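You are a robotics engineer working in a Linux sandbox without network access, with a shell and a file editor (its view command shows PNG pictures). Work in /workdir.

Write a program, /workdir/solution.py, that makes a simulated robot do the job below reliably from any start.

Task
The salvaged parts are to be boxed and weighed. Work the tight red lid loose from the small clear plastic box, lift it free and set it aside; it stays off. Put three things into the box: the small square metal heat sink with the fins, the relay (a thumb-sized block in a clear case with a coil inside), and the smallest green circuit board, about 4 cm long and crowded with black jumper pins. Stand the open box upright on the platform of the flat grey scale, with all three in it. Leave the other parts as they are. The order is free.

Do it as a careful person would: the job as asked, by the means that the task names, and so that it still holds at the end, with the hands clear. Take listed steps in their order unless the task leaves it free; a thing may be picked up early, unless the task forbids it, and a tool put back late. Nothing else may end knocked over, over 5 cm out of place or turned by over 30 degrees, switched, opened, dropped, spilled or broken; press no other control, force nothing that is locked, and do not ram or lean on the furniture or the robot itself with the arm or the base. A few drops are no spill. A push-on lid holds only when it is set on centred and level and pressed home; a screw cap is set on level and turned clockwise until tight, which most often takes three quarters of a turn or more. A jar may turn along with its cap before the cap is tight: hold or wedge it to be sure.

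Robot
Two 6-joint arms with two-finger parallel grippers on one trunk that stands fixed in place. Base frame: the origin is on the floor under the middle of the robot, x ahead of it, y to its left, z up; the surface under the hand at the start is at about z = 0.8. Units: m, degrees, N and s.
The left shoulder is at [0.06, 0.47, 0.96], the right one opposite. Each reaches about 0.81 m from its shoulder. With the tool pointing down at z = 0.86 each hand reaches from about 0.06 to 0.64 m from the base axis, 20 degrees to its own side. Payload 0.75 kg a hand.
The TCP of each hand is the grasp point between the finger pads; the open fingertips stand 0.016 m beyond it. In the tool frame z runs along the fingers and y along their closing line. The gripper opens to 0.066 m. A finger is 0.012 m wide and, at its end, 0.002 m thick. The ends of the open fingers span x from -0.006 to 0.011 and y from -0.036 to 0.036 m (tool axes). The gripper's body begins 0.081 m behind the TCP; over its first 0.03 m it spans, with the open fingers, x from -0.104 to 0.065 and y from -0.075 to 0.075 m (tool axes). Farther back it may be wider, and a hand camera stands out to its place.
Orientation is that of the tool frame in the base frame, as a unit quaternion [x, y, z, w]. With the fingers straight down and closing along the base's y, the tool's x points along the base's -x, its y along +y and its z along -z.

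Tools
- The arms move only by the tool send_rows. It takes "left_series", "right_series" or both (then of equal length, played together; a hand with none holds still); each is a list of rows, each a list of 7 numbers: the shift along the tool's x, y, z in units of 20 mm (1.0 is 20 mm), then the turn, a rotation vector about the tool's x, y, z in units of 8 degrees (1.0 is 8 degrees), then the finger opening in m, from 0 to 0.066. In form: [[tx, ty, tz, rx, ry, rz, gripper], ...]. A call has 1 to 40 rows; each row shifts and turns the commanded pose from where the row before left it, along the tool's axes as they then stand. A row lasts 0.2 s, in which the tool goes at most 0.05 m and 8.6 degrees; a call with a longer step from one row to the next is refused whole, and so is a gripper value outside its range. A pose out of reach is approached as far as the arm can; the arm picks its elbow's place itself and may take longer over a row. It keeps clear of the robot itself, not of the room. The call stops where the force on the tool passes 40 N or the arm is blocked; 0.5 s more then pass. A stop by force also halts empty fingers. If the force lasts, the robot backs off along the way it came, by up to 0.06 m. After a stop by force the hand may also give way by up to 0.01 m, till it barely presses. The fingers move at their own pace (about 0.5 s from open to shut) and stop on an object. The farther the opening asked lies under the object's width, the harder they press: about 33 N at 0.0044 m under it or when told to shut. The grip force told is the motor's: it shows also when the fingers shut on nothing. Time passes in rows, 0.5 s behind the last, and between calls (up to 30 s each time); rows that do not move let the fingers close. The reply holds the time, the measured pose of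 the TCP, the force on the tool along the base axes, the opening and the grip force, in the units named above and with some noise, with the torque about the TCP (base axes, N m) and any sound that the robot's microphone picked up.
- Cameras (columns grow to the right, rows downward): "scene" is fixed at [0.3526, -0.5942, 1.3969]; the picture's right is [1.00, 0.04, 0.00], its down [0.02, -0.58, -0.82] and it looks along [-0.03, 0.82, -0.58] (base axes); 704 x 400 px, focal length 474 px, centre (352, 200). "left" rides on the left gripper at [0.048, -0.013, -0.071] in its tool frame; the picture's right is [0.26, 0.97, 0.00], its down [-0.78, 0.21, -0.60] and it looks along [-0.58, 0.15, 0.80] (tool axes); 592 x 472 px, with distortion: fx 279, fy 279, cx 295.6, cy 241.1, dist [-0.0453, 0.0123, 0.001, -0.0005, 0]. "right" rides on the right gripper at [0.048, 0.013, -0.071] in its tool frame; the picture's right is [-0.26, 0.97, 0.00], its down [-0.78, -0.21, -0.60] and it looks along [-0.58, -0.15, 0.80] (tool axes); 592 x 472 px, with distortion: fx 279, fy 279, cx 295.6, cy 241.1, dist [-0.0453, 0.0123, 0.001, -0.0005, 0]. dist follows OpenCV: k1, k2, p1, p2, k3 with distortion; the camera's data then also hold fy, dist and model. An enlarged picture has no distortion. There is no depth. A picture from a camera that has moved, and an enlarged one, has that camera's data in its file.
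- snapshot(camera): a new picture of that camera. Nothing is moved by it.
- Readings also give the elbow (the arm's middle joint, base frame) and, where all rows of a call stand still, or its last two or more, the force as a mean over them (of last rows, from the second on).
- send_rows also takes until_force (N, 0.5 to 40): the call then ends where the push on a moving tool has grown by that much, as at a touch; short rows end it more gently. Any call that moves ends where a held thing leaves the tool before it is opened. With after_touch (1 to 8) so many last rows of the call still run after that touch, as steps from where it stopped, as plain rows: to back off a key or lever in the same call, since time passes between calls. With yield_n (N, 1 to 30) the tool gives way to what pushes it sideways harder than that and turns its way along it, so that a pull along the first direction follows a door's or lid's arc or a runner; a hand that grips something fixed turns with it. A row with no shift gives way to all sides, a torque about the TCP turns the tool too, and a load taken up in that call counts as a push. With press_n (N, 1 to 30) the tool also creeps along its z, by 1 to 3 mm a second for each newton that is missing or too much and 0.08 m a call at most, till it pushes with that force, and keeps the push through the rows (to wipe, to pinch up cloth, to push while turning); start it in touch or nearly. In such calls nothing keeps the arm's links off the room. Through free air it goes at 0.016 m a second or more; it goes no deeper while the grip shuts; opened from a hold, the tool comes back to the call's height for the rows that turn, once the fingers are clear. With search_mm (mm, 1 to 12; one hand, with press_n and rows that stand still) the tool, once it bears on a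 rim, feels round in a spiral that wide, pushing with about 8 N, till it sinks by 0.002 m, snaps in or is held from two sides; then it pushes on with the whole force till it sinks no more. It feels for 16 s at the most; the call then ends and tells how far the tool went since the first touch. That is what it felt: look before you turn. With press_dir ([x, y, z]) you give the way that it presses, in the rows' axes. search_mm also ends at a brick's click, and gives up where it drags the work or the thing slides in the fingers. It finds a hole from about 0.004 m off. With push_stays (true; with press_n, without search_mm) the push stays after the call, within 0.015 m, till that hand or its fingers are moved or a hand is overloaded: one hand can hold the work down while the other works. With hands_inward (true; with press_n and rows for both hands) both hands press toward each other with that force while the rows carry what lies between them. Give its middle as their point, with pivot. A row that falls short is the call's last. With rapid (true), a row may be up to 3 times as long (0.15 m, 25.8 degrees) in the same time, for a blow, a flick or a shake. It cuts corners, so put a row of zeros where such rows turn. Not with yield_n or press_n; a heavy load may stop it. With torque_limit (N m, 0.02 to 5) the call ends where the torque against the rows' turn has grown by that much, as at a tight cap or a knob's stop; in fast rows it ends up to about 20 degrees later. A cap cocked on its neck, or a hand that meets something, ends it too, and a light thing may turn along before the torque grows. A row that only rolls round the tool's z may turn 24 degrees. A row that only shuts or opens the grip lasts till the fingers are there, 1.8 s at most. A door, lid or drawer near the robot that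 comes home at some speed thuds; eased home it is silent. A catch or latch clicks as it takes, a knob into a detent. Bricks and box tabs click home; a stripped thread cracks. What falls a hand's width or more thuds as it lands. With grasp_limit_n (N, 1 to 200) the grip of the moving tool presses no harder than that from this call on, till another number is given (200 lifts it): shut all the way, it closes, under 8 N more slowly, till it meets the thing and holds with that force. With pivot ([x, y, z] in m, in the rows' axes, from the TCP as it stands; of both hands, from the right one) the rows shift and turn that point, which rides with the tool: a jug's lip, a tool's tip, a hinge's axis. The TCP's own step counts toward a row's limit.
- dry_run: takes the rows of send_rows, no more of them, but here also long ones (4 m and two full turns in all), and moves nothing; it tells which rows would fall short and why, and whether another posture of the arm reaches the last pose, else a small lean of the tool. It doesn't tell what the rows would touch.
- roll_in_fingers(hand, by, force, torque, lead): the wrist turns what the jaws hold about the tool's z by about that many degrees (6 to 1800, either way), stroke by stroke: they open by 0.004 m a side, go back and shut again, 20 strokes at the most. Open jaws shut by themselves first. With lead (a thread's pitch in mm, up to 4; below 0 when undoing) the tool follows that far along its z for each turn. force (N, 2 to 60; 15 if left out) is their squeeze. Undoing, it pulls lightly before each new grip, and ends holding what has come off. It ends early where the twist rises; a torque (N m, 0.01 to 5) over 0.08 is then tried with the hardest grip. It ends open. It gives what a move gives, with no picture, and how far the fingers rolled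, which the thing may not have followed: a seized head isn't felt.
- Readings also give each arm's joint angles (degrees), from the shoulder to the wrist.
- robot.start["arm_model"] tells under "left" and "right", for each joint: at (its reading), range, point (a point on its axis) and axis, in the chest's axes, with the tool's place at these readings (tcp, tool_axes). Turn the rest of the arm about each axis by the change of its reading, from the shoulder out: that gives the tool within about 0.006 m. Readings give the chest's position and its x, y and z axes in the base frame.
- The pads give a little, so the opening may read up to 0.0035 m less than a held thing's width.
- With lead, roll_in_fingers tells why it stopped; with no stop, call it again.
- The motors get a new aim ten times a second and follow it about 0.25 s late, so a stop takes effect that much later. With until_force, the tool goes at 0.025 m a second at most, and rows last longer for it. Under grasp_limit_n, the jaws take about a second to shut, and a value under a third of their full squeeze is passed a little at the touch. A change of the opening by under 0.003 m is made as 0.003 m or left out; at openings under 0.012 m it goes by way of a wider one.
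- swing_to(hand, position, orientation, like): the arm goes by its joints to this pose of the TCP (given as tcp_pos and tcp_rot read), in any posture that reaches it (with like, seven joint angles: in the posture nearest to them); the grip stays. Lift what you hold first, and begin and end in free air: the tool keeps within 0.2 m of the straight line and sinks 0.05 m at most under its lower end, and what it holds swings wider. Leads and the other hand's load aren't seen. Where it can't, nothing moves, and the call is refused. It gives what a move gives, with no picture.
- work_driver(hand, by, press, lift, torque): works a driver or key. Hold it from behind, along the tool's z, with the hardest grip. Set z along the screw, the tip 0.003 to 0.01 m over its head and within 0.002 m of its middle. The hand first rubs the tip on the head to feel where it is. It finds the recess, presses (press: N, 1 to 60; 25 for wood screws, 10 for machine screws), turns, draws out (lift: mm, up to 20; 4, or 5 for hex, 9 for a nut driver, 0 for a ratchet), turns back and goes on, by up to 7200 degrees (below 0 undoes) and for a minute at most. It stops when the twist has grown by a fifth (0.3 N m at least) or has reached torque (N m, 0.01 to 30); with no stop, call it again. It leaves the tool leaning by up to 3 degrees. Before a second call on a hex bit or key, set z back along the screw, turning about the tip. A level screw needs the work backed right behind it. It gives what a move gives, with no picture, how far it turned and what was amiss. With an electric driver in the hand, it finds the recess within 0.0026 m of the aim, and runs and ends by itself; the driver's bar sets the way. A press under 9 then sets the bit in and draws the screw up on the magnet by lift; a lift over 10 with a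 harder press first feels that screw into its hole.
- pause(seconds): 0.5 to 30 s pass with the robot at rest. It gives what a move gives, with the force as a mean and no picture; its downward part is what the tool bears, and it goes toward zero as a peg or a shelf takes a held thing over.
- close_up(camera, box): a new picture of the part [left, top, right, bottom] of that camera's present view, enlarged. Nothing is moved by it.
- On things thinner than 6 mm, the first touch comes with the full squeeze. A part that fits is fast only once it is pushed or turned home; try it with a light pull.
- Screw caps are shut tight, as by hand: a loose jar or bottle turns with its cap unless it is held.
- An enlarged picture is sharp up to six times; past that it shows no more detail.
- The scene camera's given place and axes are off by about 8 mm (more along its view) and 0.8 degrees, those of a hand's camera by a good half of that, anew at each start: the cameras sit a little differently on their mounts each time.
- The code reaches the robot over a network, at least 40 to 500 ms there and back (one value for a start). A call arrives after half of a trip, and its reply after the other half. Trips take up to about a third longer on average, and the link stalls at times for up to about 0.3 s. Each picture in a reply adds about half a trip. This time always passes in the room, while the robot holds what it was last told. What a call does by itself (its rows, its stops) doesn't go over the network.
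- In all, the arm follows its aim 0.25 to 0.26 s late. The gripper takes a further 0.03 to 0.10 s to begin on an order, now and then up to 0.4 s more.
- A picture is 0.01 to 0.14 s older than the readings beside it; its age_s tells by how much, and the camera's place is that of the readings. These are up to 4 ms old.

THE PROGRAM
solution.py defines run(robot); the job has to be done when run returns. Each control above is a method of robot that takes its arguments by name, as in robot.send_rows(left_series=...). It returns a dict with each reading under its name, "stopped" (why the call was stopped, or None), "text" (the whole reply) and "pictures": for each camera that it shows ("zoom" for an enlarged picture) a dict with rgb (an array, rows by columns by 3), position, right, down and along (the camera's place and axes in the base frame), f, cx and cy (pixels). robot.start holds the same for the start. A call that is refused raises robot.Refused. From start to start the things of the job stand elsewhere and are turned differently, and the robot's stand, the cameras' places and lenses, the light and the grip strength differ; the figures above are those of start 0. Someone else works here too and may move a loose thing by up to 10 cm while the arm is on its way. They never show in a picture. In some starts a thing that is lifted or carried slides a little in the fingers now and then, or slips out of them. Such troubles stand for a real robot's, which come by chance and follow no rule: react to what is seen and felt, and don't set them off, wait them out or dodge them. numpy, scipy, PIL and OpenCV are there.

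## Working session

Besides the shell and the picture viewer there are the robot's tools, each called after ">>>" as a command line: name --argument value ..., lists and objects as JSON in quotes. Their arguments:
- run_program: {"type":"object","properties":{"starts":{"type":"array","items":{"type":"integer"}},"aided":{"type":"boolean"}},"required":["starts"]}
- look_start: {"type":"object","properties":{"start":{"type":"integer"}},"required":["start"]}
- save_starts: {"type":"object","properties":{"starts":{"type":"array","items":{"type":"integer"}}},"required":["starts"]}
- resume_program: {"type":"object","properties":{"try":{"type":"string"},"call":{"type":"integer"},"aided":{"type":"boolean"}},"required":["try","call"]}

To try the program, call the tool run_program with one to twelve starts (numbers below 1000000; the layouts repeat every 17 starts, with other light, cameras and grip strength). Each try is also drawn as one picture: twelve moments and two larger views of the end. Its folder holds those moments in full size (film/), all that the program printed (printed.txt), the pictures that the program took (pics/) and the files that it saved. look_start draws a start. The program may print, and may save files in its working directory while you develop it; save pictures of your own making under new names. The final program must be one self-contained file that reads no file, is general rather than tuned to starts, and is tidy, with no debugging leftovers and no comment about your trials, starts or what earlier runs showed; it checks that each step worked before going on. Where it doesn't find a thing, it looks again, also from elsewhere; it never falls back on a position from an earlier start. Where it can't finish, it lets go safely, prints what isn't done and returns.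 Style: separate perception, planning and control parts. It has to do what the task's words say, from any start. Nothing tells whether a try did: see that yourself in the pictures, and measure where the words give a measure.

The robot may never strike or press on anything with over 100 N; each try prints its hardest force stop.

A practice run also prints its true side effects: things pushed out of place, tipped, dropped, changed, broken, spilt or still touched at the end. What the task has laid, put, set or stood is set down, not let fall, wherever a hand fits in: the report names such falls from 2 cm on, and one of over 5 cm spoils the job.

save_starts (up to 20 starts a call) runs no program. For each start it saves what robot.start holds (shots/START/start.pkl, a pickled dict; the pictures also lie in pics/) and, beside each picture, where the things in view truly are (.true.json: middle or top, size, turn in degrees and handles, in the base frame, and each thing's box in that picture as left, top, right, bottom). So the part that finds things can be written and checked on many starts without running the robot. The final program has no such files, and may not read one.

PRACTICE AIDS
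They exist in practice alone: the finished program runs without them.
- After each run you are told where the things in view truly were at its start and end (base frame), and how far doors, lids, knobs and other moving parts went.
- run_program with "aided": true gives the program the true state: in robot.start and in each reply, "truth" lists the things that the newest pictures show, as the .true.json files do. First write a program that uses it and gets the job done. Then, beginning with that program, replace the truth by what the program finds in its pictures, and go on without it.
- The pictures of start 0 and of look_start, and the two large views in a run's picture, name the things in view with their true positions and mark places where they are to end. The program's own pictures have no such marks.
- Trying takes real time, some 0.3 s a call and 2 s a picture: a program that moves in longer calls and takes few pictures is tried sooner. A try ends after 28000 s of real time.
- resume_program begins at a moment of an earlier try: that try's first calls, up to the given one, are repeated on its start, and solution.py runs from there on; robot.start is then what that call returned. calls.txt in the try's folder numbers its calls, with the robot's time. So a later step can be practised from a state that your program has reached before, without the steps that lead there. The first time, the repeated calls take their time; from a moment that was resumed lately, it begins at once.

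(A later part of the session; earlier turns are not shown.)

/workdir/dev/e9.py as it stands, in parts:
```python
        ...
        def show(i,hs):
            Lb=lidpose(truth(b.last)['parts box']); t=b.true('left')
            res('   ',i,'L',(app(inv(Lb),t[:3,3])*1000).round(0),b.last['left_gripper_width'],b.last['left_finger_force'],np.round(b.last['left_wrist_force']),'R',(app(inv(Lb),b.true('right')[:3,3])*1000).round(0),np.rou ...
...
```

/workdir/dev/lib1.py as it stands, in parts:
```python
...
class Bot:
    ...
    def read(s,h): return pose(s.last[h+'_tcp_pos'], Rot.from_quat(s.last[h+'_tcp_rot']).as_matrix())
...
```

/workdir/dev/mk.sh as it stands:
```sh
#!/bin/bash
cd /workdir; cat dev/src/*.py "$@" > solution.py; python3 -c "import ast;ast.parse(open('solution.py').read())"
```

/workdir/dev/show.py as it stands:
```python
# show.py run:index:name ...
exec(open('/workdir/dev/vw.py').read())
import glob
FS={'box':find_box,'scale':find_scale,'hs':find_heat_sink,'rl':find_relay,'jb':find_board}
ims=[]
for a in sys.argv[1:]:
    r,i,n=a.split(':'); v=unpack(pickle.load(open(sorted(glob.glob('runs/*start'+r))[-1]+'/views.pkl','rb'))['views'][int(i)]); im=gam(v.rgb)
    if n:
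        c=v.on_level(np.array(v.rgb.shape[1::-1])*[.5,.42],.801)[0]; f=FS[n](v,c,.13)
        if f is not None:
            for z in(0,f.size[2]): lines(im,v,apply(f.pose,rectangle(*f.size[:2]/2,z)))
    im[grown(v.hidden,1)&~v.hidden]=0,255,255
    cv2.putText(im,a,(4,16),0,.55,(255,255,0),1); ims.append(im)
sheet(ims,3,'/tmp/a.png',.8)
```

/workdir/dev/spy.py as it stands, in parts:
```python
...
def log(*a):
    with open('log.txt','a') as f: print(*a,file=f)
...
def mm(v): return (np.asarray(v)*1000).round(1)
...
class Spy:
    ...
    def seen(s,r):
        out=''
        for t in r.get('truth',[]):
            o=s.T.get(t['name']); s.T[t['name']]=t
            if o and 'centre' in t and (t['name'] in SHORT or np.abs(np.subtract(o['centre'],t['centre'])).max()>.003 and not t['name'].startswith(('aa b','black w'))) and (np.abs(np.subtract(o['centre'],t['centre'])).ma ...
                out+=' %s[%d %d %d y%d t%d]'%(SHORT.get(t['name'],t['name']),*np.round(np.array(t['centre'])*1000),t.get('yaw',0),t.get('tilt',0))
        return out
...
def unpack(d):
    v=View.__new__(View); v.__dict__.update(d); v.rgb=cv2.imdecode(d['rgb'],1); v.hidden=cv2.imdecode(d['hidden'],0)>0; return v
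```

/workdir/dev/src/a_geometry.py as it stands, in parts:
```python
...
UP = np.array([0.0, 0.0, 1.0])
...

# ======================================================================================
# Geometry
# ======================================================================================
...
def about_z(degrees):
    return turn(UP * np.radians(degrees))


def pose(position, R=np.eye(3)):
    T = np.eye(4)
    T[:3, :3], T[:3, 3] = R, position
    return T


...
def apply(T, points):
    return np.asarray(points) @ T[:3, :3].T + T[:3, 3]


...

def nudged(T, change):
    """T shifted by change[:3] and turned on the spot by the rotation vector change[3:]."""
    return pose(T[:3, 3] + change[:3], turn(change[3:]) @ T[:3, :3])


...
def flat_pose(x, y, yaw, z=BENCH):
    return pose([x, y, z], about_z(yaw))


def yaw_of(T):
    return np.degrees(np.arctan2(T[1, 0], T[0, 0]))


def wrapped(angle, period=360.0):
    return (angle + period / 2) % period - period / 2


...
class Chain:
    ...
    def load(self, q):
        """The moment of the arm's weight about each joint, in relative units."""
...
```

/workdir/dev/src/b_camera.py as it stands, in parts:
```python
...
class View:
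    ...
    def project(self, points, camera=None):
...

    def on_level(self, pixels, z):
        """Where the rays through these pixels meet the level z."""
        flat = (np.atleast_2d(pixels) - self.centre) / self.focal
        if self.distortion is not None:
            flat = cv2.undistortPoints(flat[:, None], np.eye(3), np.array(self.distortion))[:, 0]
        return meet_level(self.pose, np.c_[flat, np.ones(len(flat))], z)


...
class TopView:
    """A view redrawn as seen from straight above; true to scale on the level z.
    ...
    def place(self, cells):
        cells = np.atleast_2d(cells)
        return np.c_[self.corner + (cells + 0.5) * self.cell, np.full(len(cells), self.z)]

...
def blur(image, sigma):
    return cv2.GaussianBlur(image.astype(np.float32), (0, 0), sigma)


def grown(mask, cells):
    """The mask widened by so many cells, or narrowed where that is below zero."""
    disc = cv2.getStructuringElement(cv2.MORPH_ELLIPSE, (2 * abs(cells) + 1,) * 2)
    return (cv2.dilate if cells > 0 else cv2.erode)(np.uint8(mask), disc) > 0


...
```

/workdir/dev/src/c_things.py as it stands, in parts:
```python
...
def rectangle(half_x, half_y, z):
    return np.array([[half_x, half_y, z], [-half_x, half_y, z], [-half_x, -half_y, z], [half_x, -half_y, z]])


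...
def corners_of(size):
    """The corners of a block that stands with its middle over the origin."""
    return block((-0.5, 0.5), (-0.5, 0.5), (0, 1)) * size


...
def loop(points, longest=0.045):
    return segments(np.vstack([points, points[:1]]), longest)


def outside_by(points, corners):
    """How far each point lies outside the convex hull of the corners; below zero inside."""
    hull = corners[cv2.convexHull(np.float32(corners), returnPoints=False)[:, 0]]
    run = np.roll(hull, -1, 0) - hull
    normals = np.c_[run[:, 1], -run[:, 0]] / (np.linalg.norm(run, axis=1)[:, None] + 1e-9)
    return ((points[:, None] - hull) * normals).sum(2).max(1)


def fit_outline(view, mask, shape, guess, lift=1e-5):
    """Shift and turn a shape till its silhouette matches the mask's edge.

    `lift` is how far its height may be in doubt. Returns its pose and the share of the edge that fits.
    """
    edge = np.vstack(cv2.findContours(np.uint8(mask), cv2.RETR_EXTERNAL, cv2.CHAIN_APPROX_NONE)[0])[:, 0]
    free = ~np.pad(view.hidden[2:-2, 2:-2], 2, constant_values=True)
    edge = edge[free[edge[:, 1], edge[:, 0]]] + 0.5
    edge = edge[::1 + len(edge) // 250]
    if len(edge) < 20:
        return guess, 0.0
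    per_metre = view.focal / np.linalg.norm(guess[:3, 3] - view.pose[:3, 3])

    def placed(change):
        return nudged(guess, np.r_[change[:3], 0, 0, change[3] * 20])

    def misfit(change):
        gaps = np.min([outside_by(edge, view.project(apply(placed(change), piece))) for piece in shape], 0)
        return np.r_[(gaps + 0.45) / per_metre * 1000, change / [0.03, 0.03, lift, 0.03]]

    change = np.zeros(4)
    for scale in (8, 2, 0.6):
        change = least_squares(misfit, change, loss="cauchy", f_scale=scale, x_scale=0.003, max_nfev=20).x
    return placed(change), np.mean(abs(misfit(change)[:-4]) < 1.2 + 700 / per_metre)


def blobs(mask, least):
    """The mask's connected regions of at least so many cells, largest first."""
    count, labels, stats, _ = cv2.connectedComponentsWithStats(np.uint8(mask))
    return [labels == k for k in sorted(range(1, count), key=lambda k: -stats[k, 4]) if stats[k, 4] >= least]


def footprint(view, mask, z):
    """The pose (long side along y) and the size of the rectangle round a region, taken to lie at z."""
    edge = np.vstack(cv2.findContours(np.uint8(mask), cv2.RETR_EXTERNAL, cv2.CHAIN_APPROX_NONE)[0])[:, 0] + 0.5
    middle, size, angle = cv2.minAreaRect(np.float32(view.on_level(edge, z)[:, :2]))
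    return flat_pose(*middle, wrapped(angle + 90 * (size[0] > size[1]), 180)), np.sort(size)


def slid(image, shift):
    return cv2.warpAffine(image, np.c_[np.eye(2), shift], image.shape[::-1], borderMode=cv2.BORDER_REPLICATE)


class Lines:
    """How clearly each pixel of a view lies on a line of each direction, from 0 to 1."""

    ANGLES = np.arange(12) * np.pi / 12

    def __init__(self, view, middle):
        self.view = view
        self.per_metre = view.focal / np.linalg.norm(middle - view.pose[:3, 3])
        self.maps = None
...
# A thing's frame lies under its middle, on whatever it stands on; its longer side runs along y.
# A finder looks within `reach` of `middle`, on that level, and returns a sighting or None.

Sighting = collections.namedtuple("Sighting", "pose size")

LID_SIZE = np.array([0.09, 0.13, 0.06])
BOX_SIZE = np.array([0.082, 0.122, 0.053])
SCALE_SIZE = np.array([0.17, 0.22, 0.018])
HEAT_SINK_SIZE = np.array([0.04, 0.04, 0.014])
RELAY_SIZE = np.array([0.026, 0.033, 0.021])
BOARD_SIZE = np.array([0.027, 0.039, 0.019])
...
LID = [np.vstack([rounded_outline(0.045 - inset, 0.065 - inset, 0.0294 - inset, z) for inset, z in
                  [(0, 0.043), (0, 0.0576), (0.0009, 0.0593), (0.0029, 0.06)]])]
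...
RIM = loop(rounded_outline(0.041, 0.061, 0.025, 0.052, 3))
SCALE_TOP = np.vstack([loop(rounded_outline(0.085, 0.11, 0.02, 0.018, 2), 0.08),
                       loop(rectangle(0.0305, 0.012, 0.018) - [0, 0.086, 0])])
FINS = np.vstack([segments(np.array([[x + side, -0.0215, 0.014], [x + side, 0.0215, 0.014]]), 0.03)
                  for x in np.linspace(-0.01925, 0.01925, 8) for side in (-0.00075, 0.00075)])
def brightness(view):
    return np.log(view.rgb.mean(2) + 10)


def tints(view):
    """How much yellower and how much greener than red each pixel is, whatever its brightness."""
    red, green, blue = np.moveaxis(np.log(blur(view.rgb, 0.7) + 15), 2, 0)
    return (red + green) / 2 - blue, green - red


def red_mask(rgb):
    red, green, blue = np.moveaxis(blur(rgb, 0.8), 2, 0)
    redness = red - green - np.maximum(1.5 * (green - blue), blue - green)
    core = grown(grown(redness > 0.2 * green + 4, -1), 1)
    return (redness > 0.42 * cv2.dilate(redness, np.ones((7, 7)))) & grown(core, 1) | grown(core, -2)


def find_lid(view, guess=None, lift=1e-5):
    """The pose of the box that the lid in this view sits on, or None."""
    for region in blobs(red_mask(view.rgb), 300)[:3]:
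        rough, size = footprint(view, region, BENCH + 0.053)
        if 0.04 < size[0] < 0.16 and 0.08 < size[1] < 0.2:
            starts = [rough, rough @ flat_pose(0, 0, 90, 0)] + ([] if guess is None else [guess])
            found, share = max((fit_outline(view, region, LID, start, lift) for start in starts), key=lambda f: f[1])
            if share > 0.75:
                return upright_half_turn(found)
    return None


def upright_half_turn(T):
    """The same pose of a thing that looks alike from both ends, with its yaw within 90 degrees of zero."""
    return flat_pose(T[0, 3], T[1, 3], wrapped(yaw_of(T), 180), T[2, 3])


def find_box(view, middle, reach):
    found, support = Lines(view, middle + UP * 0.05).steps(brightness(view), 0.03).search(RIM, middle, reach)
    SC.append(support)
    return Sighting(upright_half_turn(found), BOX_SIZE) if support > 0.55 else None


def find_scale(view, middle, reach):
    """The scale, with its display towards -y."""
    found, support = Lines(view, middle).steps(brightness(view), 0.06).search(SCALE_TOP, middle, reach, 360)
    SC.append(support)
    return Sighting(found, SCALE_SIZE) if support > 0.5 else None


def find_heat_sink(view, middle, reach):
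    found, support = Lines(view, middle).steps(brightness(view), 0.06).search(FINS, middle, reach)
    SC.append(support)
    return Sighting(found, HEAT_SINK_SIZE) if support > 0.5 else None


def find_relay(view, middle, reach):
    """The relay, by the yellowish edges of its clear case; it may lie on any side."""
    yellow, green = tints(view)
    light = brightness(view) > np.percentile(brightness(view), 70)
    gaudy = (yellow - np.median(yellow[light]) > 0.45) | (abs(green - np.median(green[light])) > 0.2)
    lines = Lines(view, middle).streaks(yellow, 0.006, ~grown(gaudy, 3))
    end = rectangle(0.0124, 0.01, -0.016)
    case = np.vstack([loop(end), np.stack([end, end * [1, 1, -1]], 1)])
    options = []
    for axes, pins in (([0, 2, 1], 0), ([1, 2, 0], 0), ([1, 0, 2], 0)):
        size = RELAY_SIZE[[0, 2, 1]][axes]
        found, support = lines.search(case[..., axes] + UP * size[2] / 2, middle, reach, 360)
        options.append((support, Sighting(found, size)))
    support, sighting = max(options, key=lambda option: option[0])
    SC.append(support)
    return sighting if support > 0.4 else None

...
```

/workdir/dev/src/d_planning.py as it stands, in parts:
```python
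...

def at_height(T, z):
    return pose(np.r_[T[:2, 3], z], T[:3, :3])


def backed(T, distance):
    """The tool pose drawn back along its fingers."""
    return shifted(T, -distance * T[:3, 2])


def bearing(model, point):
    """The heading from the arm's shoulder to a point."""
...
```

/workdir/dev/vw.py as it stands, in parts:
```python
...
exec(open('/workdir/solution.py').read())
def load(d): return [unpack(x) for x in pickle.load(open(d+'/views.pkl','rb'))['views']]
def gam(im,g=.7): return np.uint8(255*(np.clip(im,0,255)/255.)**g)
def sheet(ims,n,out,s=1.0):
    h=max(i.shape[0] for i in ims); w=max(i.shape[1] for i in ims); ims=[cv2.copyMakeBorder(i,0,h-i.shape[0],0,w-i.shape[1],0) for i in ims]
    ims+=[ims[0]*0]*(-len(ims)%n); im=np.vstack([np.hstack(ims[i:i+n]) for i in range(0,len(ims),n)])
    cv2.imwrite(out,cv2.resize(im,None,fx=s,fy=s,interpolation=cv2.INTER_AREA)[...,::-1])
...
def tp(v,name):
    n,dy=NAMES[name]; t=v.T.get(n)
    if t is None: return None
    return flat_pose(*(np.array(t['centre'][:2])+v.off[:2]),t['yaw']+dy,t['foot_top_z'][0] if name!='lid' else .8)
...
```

View /tmp/a.png

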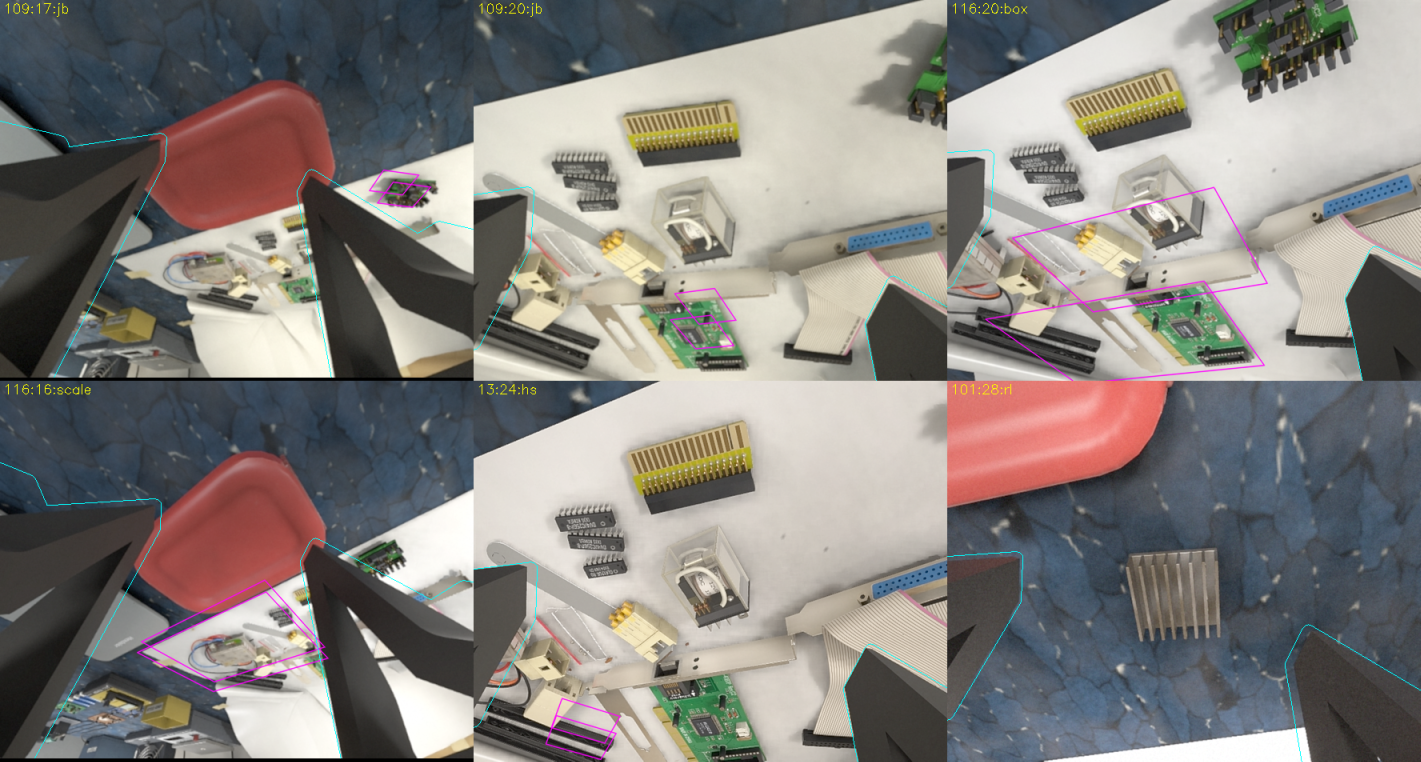

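```bash
cd /workdir && python3 - <<'E'
p='dev/src/c_things.py'; s=open(p).read()

a=s.index('def fit_outline'); b=s.index('def blobs')
s=s[:a]+'''def fit_outline(view, mask, shape, guess, level=True):
    """Shift and turn a shape till its silhouette matches the mask's edge; a level one keeps its height.

    Returns its pose and the share of the edge that fits.
    """
    edge = np.vstack(cv2.findContours(np.uint8(mask), cv2.RETR_EXTERNAL, cv2.CHAIN_APPROX_NONE)[0])[:, 0]
    free = ~np.pad(view.hidden[2:-2, 2:-2], 2, constant_values=True)
    edge = edge[free[edge[:, 1], edge[:, 0]]] + 0.5
    edge = edge[::1 + len(edge) // 250]
    if len(edge) < 20:
        return guess, 0.0
    per_metre = view.focal / np.linalg.norm(guess[:3, 3] - view.pose[:3, 3])
    freedom = np.array([1, 1, 0, 0, 0, 20] if level else [1, 1, 1, 8, 8, 20])

    def misfit(change):
        placed = nudged(guess, change * freedom)
        gaps = np.min([outside_by(edge, view.project(apply(placed, piece))) for piece in shape], 0)
        return np.r_[(gaps + 0.45) / per_metre * 1000, change / 0.03]

    change = np.zeros(6)
    for scale in (8, 2, 0.6):
        change = least_squares(misfit, change, loss="cauchy", f_scale=scale, x_scale=0.003, max_nfev=20).x
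    return nudged(guess, change * freedom), np.mean(abs(misfit(change)[:-6]) < 1.0 + 700 / per_metre)


'''+s[b:]

a=s.index('class Lines:'); b=s.index('# ======================================================================================\n# Perception: the things')
s=s[:a]+'''def colours_on(view, T, size):
    """The colours that the view shows on the middle of a block's top face."""
    spots = np.c_[np.mgrid[-0.4:0.4:24j, -0.4:0.4:24j].reshape(2, -1).T, np.ones(576)] * size
    column, row = np.floor(view.project(apply(T, spots))).astype(int).T
    inside = (column >= 0) & (column < view.rgb.shape[1]) & (row >= 0) & (row < view.rgb.shape[0])
    column, row = column[inside], row[inside]
    return blur(view.rgb, 1)[row, column][~view.hidden[row, column]] + 6


def plain_share(colours, spread):
    """The share of these colours that are grey and within a factor `spread` of their usual brightness."""
    if not len(colours):
        return 0.0
    light = colours.mean(1)
    grey = colours.max(1) < 1.4 * colours.min(1)
    return np.mean(grey & (abs(np.log(light / np.median(light))) < np.log(spread)))


class Lines:
    """How clearly each pixel of a view lies on a line of each direction, from 0 to 1."""

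    ANGLES = np.arange(12) * np.pi / 12

    def __init__(self, view, middle):
        self.view = view
        self.per_metre = view.focal / np.linalg.norm(middle - view.pose[:3, 3])
        self.unseen = np.pad(view.hidden[1:-1, 1:-1], 1, constant_values=True)
        self.maps = None

    def steps(self, image, half):
        """Take steps in the image as lines; one of `half` counts as half clear."""
        sigma = max(1.0, 0.0004 * self.per_metre)
        dy, dx = np.gradient(blur(image, sigma) * 2.5 * sigma)
        strengths = np.maximum([abs(dy * np.cos(a) - dx * np.sin(a)) - 1.5 * abs(dx * np.cos(a) + dy * np.sin(a))
                                for a in self.ANGLES], 0)
        self.maps = np.float32(strengths / (strengths + half) * ~self.unseen)
        return self

    def streaks(self, image, half, wanted):
        """Take lone thin streaks that are higher than both their sides as lines, within the wanted area."""
        width = max(1.6, 0.001 * self.per_metre)
        smooth, maps = blur(image, width / 2), []
        for a in self.ANGLES:
            along = np.array([np.cos(a), np.sin(a)]) * width
            line = sum(slid(smooth, k * along) for k in (-2, -1, 0, 1, 2)) / 5
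            across = 1.3 * along[::-1] * [1, -1]
            strength = np.maximum(line - np.maximum(slid(line, across), slid(line, -across)), 0) * wanted
            clear = strength / (strength + half)
            maps.append(clear - blur(clear, 3 * width))
        self.maps = np.float32(maps) * ~self.unseen
        return self

    def widened(self, slack):
        size = 2 * int(slack * self.per_metre) + 1
        return np.array([cv2.dilate(plane, np.ones((size, size))) for plane in self.maps]) * ~self.unseen

    def support(self, frame, places, maps):
        """The mean of the maps along a wire frame's segments at each place, given as (x, y, yaw).

        What is out of sight counts a little against a place.
        """
        cos, sin = np.cos(places[:, 2:]), np.sin(places[:, 2:])
        x, y, z = frame.reshape(-1, 3).T
        ends = np.stack([places[:, :1] + cos * x - sin * y, places[:, 1:2] + sin * x + cos * y, z + 0 * cos], 2)
        pixels = self.view.project(ends.reshape(-1, 3)).reshape(len(places), -1, 2, 2)
        run = pixels[:, :, 1] - pixels[:, :, 0]
        direction = np.round(np.arctan2(run[..., 1], run[..., 0]) / self.ANGLES[1]).astype(int) % len(self.ANGLES)
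        total = missing = 0
        for share in (0.125, 0.375, 0.625, 0.875):
            spots = np.clip(pixels[:, :, 0] + run * share, 0, np.array(maps.shape[:0:-1]) - 1).astype(int)
            total = total + maps[direction, spots[..., 1], spots[..., 0]] / 4
            missing = missing + self.unseen[spots[..., 1], spots[..., 0]] / 4
        lengths = np.linalg.norm(frame[:, 1] - frame[:, 0], axis=1)
        return total @ lengths / ((1 - 0.7 * missing) @ lengths)

    def search(self, frame, middle, reach, period=180):
        """Likely poses of a wire frame on the level of `middle` and within reach of it, as (support, pose)."""
        frame = frame + UP * middle[2]
        step = np.r_[[np.linalg.norm(frame[..., :2], axis=2).max() / 9] * 2, np.radians(10)]
        offsets = np.arange(-reach, reach + step[0] / 2, step[0])
        spots = np.array([[middle[0] + x, middle[1] + y, frame[..., 2].mean()] for x in offsets for y in offsets])
        spots = spots[self.view.shows(spots), :2]
        if not len(spots):
            return []
        maps = self.widened(0.7 * step[0])
        layers = [np.c_[spots, np.full(len(spots), yaw)] for yaw in np.radians(np.arange(0, period, 10))]
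        scores = np.concatenate([self.support(frame, layer, maps) for layer in layers])
        places, best = np.vstack(layers), []
        for _ in range(16):
            best.append(places[scores.argmax()])
            scores[(abs(places - best[-1]) < 1.5 * step).all(1)] = 0
        around = np.array(list(itertools.product(range(-2, 3), repeat=3)))
        for finer in (2, 4, 9, 20):
            maps = self.widened(0.7 * step[0] / finer)
            nearby = [place + around * step / finer for place in best]
            best = [near[self.support(frame, near, maps).argmax()] for near in nearby]
        scores = self.support(frame, np.array(best), (self.maps + self.widened(0.0006)) / 2)
        return [(score, flat_pose(x, y, np.degrees(yaw), middle[2])) for score, (x, y, yaw) in zip(scores, best)]


'''+s[b:]

s=s.replace('''# A finder looks within `reach` of `middle`, on that level, and returns a sighting or None.

Sighting = collections.namedtuple("Sighting", "pose size")
''','''# A finder looks within `reach` of `middle`, on that level, and yields sightings.
# A clarity of 1 or more is beyond doubt.

Sighting = collections.namedtuple("Sighting", "clarity pose size")
''')
a=s.index('def find_lid')
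s=s[:a]+'''def upright_half_turn(T):
    """The same pose of a thing that looks alike from both ends, with its yaw within 90 degrees of zero."""
    return T if T[0, 0] > 0 else T @ flat_pose(0, 0, 180, 0)


def find_lid(view, middle, reach):
    """The lid, in the frame of the box that it would sit on. It may lie level or askew."""
    for region in blobs(red_mask(view.rgb), 300)[:3]:
        rough, size = footprint(view, region, middle[2] + 0.053)
        if 0.04 < size[0] < 0.16 and 0.07 < size[1] < 0.2 and distance(rough, middle) < reach:
            starts = [at_height(rough, middle[2]) @ flat_pose(0, 0, yaw, 0) for yaw in (0, 90)]
            found, share = max((fit_outline(view, region, LID, start) for start in starts), key=lambda f: f[1])
            if share < 0.85:
                askew, better = fit_outline(view, region, LID, found, level=False)
                found, share = (askew, better - 0.1) if better - 0.1 > share else (found, share)
            yield Sighting(share / 0.72, upright_half_turn(found), LID_SIZE)


def find_box(view, middle, reach):
    """The open box, by its rim."""
    for support, found in Lines(view, middle + UP * 0.05).steps(brightness(view), 0.03).search(RIM, middle, reach):
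        if plain_share(colours_on(view, found, BOX_SIZE), 1.35) > 0.35:
            yield Sighting(support / 0.68, upright_half_turn(found), BOX_SIZE)


def find_scale(view, middle, reach):
    """The scale, with its display towards -y."""
    for support, found in Lines(view, middle).steps(brightness(view), 0.06).search(SCALE_TOP, middle, reach, 360):
        if plain_share(colours_on(view, found, SCALE_SIZE), 1.3) > 0.6:
            yield Sighting(support / 0.6, found, SCALE_SIZE)


def find_heat_sink(view, middle, reach):
    """The heat sink, by its fins or, where they don't face up, by its outline against the bench."""
    for support, found in Lines(view, middle).steps(brightness(view), 0.06).search(FINS, middle, reach):
        if plain_share(colours_on(view, found, HEAT_SINK_SIZE), 2.0) > 0.85:
            yield Sighting(support / 0.68, found, HEAT_SINK_SIZE)
    yellow = blur(tints(view)[0], 1)
    for region in blobs(grown(grown(yellow > -0.12, -3), 3) & ~view.hidden, 1500):
        rough, size = footprint(view, region, middle[2] + 0.01)
        if 0.015 < size[0] and 0.036 < size[1] < 0.08 and distance(rough, middle) < reach:
            for size, yaw in itertools.product((HEAT_SINK_SIZE, HEAT_SINK_SIZE[::-1]), (0, 90)):
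                start = at_height(rough, middle[2]) @ flat_pose(0, 0, yaw, 0)
                found, share = fit_outline(view, region, [corners_of(size)], start)
                if plain_share(colours_on(view, found, size), 2.0) > 0.85:
                    yield Sighting(share / 0.92, found, size)


def find_relay(view, middle, reach):
    """The relay, by the yellowish edges of its clear case; it may lie on any side."""
    yellow, green = tints(view)
    light = brightness(view) > np.percentile(brightness(view), 70)
    gaudy = (yellow - np.median(yellow[light]) > 0.45) | (abs(green - np.median(green[light])) > 0.2)
    lines = Lines(view, middle).streaks(yellow, 0.006, ~grown(gaudy, 3))
    end = rectangle(0.0124, 0.01, -0.016)
    case = np.vstack([loop(end), np.stack([end, end * [1, 1, -1]], 1)])
    for axes, needed in (([0, 2, 1], 0.42), ([1, 2, 0], 0.45), ([1, 0, 2], 0.45)):
        size = RELAY_SIZE[[0, 2, 1]][axes]
        for support, found in lines.search(case[..., axes] + UP * size[2] / 2, middle, reach, 360):
            yield Sighting(support / needed, found, size)


def find_board(view, middle, reach):
    """The small board: a patch of green that its plate just holds, with nothing green around."""
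    top = TopView(view, middle, reach + 0.04, middle[2] + 0.009, 0.001)
    red, green, blue = np.moveaxis(blur(top.rgb, 0.6) + 6, 2, 0)
    greenness = green / np.maximum(red, blue) * top.seen
    is_green = greenness > 1.3
    if not is_green.any():
        return
    ground = top.seen & (greenness < 1.15) & ((blue > 1.25 * red) | (green > 1.2 * np.median(green[is_green])))
    cells = top.place(np.argwhere(np.ones_like(is_green))[:, ::-1])
    wanted = ((abs(cells - middle)[:, :2] < reach).all(1) & view.shows(cells)).reshape(is_green.shape)
    grid = np.mgrid[-35:36, -35:36][::-1] / 1000
    for yaw in range(0, 180, 3):
        across, along = np.tensordot(about_z(-yaw)[:2, :2], grid, 1)
        beyond = np.maximum(abs(across) - BOARD_SIZE[0] / 2, abs(along) - BOARD_SIZE[1] / 2)
        inside = np.clip(0.5 - beyond / 0.001, 0, 1)
        around = np.float32((beyond > 0.002) & (beyond < 0.012))
        score = (cv2.filter2D(np.float32(is_green - 0.3 * ground), -1, inside)
                 - cv2.filter2D(np.float32(greenness > 1.15), -1, 2 * around)) / inside.sum()
        _, most, _, cell = cv2.minMaxLoc(score * wanted)
        yield Sighting(most / 0.14, flat_pose(*top.place(np.array(cell))[0, :2], yaw, middle[2]), BOARD_SIZE)


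class Thing:
    """Something to be found, and where it was last seen.

    It stands on one of `levels`, and shows well from `height` over the bench in a picture `span` wide.
    """

    def __init__(self, name, finder, levels, height, span):
        self.name, self.finder, self.levels, self.height, self.span = name, finder, levels, height, span
        self.pose = self.size = None

    def middle(self):
        return apply(self.pose, UP * self.size[2] / 2)

    def spot_in(self, view, middle, reach, clarity=1.0, levels=None):
        """Take note of the thing if the view shows it clearly enough. Returns whether it does."""
        sightings = [sighting for level in levels or self.levels
                     for sighting in self.finder(view, np.r_[middle[:2], level], reach)]
        best = max(sightings, key=lambda sighting: sighting.clarity, default=None)
        if best is None or best.clarity < clarity:
            return False
        self.pose, self.size = best.pose, best.size
        return True


'''
open(p,'w').write(s)

p='dev/src/b_camera.py'; s=open(p).read()
s=s.replace('''    def on_level(self, pixels, z):''','''    def shows(self, points):
        """Whether points lie in the picture and are seen from well above."""
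        pixels, rays = self.project(points), self.pose[:3, 3] - points
        return ((pixels > 0) & (pixels < self.rgb.shape[1::-1])).all(1) & (rays[:, 2] > 0.5 * np.hypot(*rays.T[:2]))

    def cover(self, points):
        """Take what lies behind the hull of these points as hidden."""
        hull = cv2.convexHull(np.int32(self.project(points)))
        self.hidden |= grown(cv2.fillConvexPoly(np.zeros(self.hidden.shape, np.uint8), hull, 1), 6)

    def on_level(self, pixels, z):''')
open(p,'w').write(s)

p='dev/src/a_geometry.py'; s=open(p).read()
s=s.replace('''def nudged(T, change):''','''def at_height(T, z):
    return pose(np.r_[T[:2, 3], z], T[:3, :3])


def distance(T, point):
    """How far a pose is from a point, as seen from above."""
    return np.linalg.norm(T[:2, 3] - point[:2])


def nudged(T, change):''')
open(p,'w').write(s)
p='dev/src/d_planning.py'; s=open(p).read()
s=s.replace('''def at_height(T, z):
    return pose(np.r_[T[:2, 3], z], T[:3, :3])


''','')
open(p,'w').write(s)
E
dev/mk.sh dev/spy.py dev/stub.py
cat > dev/ev.py <<'E'
# ev.py name stage-regex runs...   evaluates a finder on saved views
exec(open('/workdir/dev/vw.py').read())
import glob,re
name=sys.argv[1]; F={'lid':find_lid,'box':find_box,'scale':find_scale,'heat sink':find_heat_sink,'relay':find_relay,'circuit board':find_board}[name]
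for r in sorted(sum([glob.glob(g) for g in sys.argv[3:]],[])):
    o=r[-8:]; t=time.time(); n=0
    for i,v in enumerate(load(r)):
        if not re.search(sys.argv[2],v.stage): continue
        T=tp(v,name)
        if T is None: continue
        if name=='relay': T=T@flat_pose(0,-.003,0,0)
        f=max(F(v,T[:3,3]+[.013,-.009,0],.1),key=lambda s:s.clarity,default=None); n+=1
        o+=' |%d '%i+('-' if f is None else '%.2f %.1f %.1f %.0f'%(f.clarity,*mm(f.pose[:2,3]-T[:2,3]),wrapped(yaw_of(f.pose)-yaw_of(T),{'scale':360,'heat sink':90}.get(name,180))))
    print(o,' t%.1f'%((time.time()-t)/max(n,1)),flush=True)
E
cat > dev/neg.py <<'E'
exec(open('/workdir/dev/vw.py').read())
import glob,re
FS={'box':find_box,'scale':find_scale,'heat sink':find_heat_sink,'relay':find_relay,'circuit board':find_board}
FS={k:f for k,f in FS.items() if re.search(sys.argv[1],k)}
out={k:[] for k in FS}; pos={k:[] for k in FS}
for r in sorted(sum([glob.glob(g) for g in sys.argv[3:]],[])):
    for i,v in enumerate(load(r)):
        if not re.search(sys.argv[2],v.stage): continue
        c=v.on_level(np.array(v.rgb.shape[1::-1])*[.5,.42],.801)[0]
        for name,F in FS.items():
            T=tp(v,name); S=list(F(v,c,.13)); lim=.1 if name=='scale' else .03
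            n=[s.clarity for s in S if T is None or distance(s.pose,T[:3,3])>lim]; p=[s.clarity for s in S if T is not None and distance(s.pose,T[:3,3])<.008]
            if n: out[name].append((max(n),r[-3:],i))
            if p: pos[name].append((max(p),r[-3:],i))
for k in FS: print(k,'neg',*['%.2f:%s:%d'%x for x in sorted(out[k],reverse=True)[:10]],'\n   pos',*['%.2f:%s:%d'%x for x in sorted(pos[k])[:10]])
E
export OMP_NUM_THREADS=1 OPENBLAS_NUM_THREADS=1
R='runs/03[23]_*'; (python3 dev/neg.py 'box|scale|heat|circ' 'find:' 'runs/03[23]_start1[03]*' 'runs/033_start116' > /tmp/neg.txt &) ; python3 dev/ev.py lid 'lid' "$R";  python3 dev/ev.py box 'find:box|weigh$|box_part:[a-z ]*$' "$R"; python3 dev/ev.py scale find:scale "$R"; python3 dev/ev.py 'heat sink' pick:heat "$R";  python3 dev/ev.py 'circuit board' pick:circ "$R"; sleep 45; cat /tmp/neg.txt
```

```text
_start13 |16 1.39 -0.1 -0.9 -0 |17 1.39 -0.4 -1.3 -0 |18 -  t0.2
start100 |16 1.39 -0.2 0.4 -0 |17 1.38 0.5 -0.1 0 |18 -  t0.2
start101 |16 1.37 0.5 1.4 -1 |17 1.39 0.8 0.9 -1 |18 -  t0.2
start103 |16 1.39 -0.1 0.5 -0 |17 1.39 0.3 0.3 0 |18 -  t0.2
start109 |16 1.25 -1.5 -0.5 -1 |17 1.38 0.7 -0.8 -0 |18 -  t0.2
start114 |16 1.34 0.2 0.2 0 |17 1.32 0.1 -0.3 -0 |18 -  t0.2
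start116 |16 1.39 -0.2 -0.8 -1 |17 1.39 -0.2 -1.0 -1 |18 -  t0.2
_start13 |19 1.30 -0.9 -0.2 1 |22 0.98 0.6 -0.0 2 |23 1.29 -0.5 -0.0 1 |26 1.09 1.2 -0.5 0 |27 1.30 -0.5 -0.2 1 |30 1.09 0.2 -0.8 0 |31 1.29 -0.3 -0.2 1 |33 1.22 -0.6 -0.2 -0 |34 0.61 3.7 0.3 -3 |35 0.97 1.1 -0.5 -1  t0.2
start100 |19 1.25 -1.6 0.4 0 |22 1.03 0.0 0.2 2 |23 1.25 -0.9 1.0 -0 |27 1.14 -0.5 -0.0 -0 |28 1.25 -0.9 0.4 0 |31 1.25 -0.8 -0.0 0 |32 1.24 -0.9 0.8 -0 |34 1.05 -0.9 5.7 -2 |35 1.14 0.9 0.4 -1  t0.2
start101 |19 1.32 -0.3 1.3 -1 |22 1.10 1.7 1.8 1 |23 1.33 0.1 2.1 -0 |26 0.94 2.3 3.3 3 |27 1.33 -0.5 1.4 -1 |30 1.06 -0.5 1.8 -1 |31 1.33 -0.5 1.8 -1 |33 1.24 -0.5 -1.0 -2 |34 1.19 -3.5 1.0 -2  t0.2
start103 |19 1.27 -0.5 1.0 -0 |22 1.11 1.0 0.7 2 |23 1.26 -0.5 1.0 1 |26 1.14 -1.2 0.3 0 |27 1.28 -0.8 0.8 1 |30 1.04 -0.8 0.6 0 |31 1.27 -0.8 0.4 1 |33 1.32 -0.9 -0.8 0 |34 1.10 3.0 -0.8 -0  t0.2
start109 |19 1.26 -0.6 -0.7 1 |22 1.18 1.1 -1.5 -1 |23 1.25 -0.9 -0.8 -0 |26 1.07 2.2 -1.0 -0 |27 1.29 -1.6 -0.5 -0 |30 1.02 1.9 -1.6 -1 |31 1.30 -0.9 -0.5 -0 |33 1.24 -0.6 0.5 0 |34 1.21 -4.8 0.2 -0  t0.2
start114 |19 - |22 - |23 - |26 0.64 71.6 71.9 -6 |27 - |30 0.85 87.9 -4.0 6 |31 - |33 0.80 63.9 -47.7 15 |34 -  t0.2
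start116 |19 1.34 -1.3 -1.0 -1 |22 1.11 1.2 -1.0 -1 |23 1.26 -0.3 -1.0 -0 |26 0.94 2.6 -0.5 2  t0.2
_start13 |32 1.15 1.1 -2.0 0  t0.5
start100 |33 1.25 0.2 0.0 0  t0.4
start101 |32 1.12 -2.7 0.9 -0  t0.4
start103 |32 1.20 0.2 -0.7 0  t0.4
start109 |32 1.19 -2.7 0.7 -1  t0.4
start114 |32 1.12 -0.5 0.0 0  t0.4
start116  t0.2
_start13 |20 1.21 -1.0 -0.4 -0 |21 1.24 -0.3 -0.4 0  t0.9
start100 |29 1.21 0.1 0.5 -0 |30 1.10 -0.1 0.5 -0  t1.0
start101 |28 1.21 0.8 1.1 -0 |29 1.20 -1.4 2.3 0  t0.8
start103 |28 1.25 -1.3 0.9 0 |29 1.22 -1.6 1.0 1  t0.6
start109 |28 1.28 2.7 -0.4 -1 |29 1.26 3.4 -0.9 -1  t1.2
start114 |28 1.21 1.7 -0.1 0 |29 1.08 1.5 0.5 0  t0.7
start116  t0.2
_start13 |28 1.85 -1.5 0.5 0 |29 1.66 1.5 -0.5 3  t0.5
start100 |24 1.99 -0.5 -0.5 0 |25 2.13 -0.5 -1.5 -1 |26 2.20 -0.5 -1.5 -1  t0.4
start101 |24 1.57 0.5 1.5 -1 |25 1.82 1.5 2.5 2  t0.4
start103 |24 2.13 -1.5 0.5 -1 |25 2.08 -1.5 0.5 -1  t0.4
start109 |24 2.18 2.5 -2.5 -1 |25 2.29 3.5 -2.5 -1  t0.4
start114 |24 2.19 -1.5 0.5 -1 |25 2.26 -0.5 0.5 -1  t0.5
start116 |24 2.24 -0.5 -2.5 -3 |25 2.10 0.5 -3.5 -3  t0.4
```

```bash
cd /workdir && sleep 20; cat /tmp/neg.txt; python3 - <<'E'
p='/workdir/dev/src/c_things.py'; s=open(p).read()
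a=s.index('    for region in blobs(red_mask'); b=s.index('def find_box')
s=s[:a]+'''    for region in blobs(red_mask(view.rgb), 300)[:2]:
        rough, size = footprint(view, region, middle[2] + 0.053)
        starts = [flat_pose(*middle[:2], yaw, middle[2]) for yaw in (0, 60, 120)]
        if 0.04 < size[0] and size[1] < 0.2:
            starts += [at_height(rough, middle[2]) @ flat_pose(0, 0, yaw, 0) for yaw in (0, 90)]
        found, share = max((fit_outline(view, region, LID, start) for start in starts), key=lambda fit: fit[1])
        if share < 0.85:
            askew, better = fit_outline(view, region, LID, found, level=False)
            found, share = (askew, better - 0.1) if better - 0.1 > share else (found, share)
        if distance(found, middle) < reach and 0.5 < covered_share(view, region, apply(found, LID[0])):
            yield Sighting(share / 0.72, upright_half_turn(found), LID_SIZE)


'''+s[b:]
s=s.replace('''def blobs(mask, least):''','''def covered_share(view, mask, points):
    """How much of the hull of these points the mask fills, as far as it is in sight."""
    hull = cv2.fillConvexPoly(np.zeros(mask.shape, np.uint8), cv2.convexHull(np.int32(view.project(points))), 1)
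    in_sight = (hull > 0) & ~view.hidden
    return (mask & in_sight).sum() / (in_sight.sum() + 1)


def blobs(mask, least):''')
open(p,'w').write(s)
E
dev/mk.sh dev/spy.py dev/stub.py; python3 dev/ev.py lid 'lid' 'runs/03[23]_*'; python3 dev/show.py 109:18: 101:18: 100:18:
```

```text
box neg 0.94:t13:27 0.90:t13:17 0.90:116:17 0.90:116:16 0.89:101:16 0.89:101:17 0.89:109:16 0.88:100:17 0.88:t13:16 0.87:103:17 
   pos 0.77:100:35 1.23:116:23 1.24:t13:19 1.24:t13:31 1.25:109:23 1.25:t13:23 1.25:t13:27 1.26:109:19 1.26:109:27 1.26:103:23
scale neg 0.89:116:16 0.86:103:16 0.85:116:17 0.84:101:17 0.84:103:17 0.83:t13:17 0.82:t13:16 0.81:100:17 0.80:100:16 0.80:109:17 
   pos 0.67:109:34 0.70:101:34 1.01:t13:32 1.07:101:32 1.13:109:32 1.13:103:32 1.14:100:33
heat sink neg 0.82:109:34 0.80:100:35 0.76:109:32 0.75:101:32 0.74:100:17 0.73:100:16 0.72:103:31 0.70:103:27 0.69:100:33 0.68:109:23 
   pos 0.77:100:32 0.82:103:34 0.90:t13:27 0.91:101:31 0.92:109:31 1.07:103:31 1.19:t13:23 1.20:t13:20 1.21:100:29 1.21:101:28
circuit board neg 1.49:103:24 0.52:116:20 0.41:t13:24 0.14:116:19 0.00:100:24 0.00:t13:17 0.00:109:17 0.00:t13:16 0.00:101:24 0.00:109:24 
   pos 0.51:t13:35 0.74:109:31 0.75:103:16 0.87:t13:31 0.91:101:20 1.00:103:17 1.27:100:32 1.43:100:20 1.63:101:16 1.64:101:24
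_start13 |16 1.39 -0.1 -0.9 -0 |17 1.39 -0.4 -1.3 -0 |18 1.25 -1.2 -3.6 -1  t0.5
start100 |16 1.39 -0.2 0.4 -0 |17 1.38 0.5 -0.1 0 |18 1.25 0.3 -1.5 1  t0.5
start101 |16 1.37 0.5 1.4 -1 |17 1.39 0.8 0.9 -1 |18 1.25 1.3 -1.3 -0  t0.5
start103 |16 1.39 -0.1 0.5 -0 |17 1.39 0.3 0.3 0 |18 1.25 -0.8 -1.5 -0  t0.6
start109 |16 1.25 -1.5 -0.5 -1 |17 1.38 0.7 -0.8 -0 |18 1.25 -1.9 -3.7 -1  t0.5
start114 |16 1.34 0.2 0.2 0 |17 1.32 0.1 -0.3 -0 |18 1.39 -0.5 -0.6 -1  t0.5
start116 |16 1.39 -0.2 -0.8 -1 |17 1.39 -0.2 -1.0 -1 |18 1.32 -1.0 -4.8 -1  t0.4
```

View /tmp/a.png

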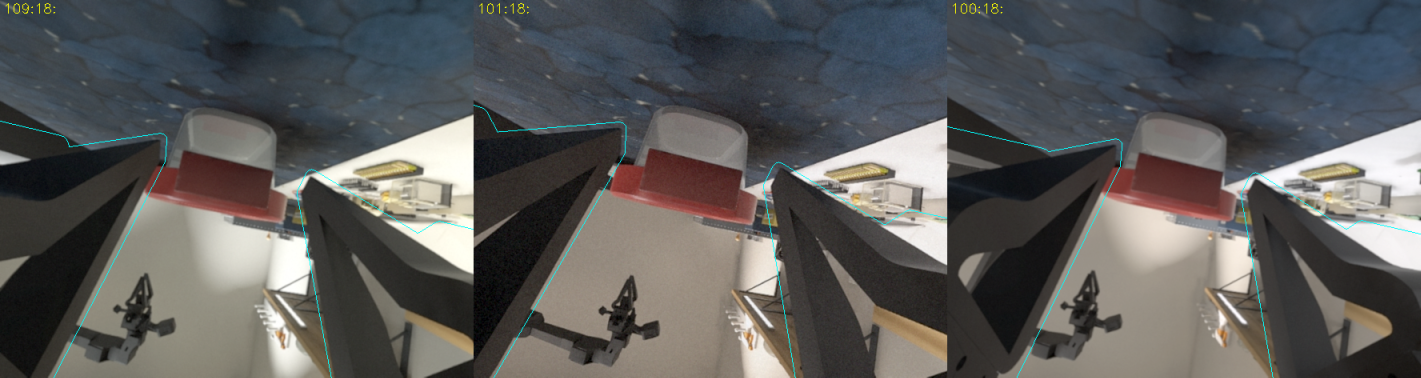

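```bash
cd /workdir && cat > dev/show.py <<'E'
# show.py run:index:name ...   draws the best sighting (magenta) and the best one away from it (yellow)
exec(open('/workdir/dev/vw.py').read())
import glob
FS={'box':find_box,'scale':find_scale,'hs':find_heat_sink,'rl':find_relay,'jb':find_board,'lid':find_lid}
ims=[]
for a in sys.argv[1:]:
    r,i,n=a.split(':'); v=unpack(pickle.load(open(sorted(glob.glob('runs/*start'+r))[-1]+'/views.pkl','rb'))['views'][int(i)]); im=gam(v.rgb)
    if n:
        c=v.on_level(np.array(v.rgb.shape[1::-1])*[.5,.42],.801)[0]; S=sorted(FS[n](v,c,.13),key=lambda s:-s.clarity)
        S=S[:1]+[s for s in S if distance(s.pose,S[0].pose[:3,3])>.02][:1]
        for f,col in zip(S,((255,0,255),(255,255,0))):
            a+=' %.2f'%f.clarity
            for z in(0,f.size[2]): lines(im,v,apply(f.pose,rectangle(*f.size[:2]/2,z)),col)
    im[grown(v.hidden,1)&~v.hidden]=0,255,255
    cv2.putText(im,a,(4,16),0,.55,(255,255,0),1); ims.append(im)
sheet(ims,min(3,len(ims)),'/tmp/a.png',.8)
E
python3 dev/show.py 103:24:jb 116:20:jb 13:27:box
```

```text
(no output)
```

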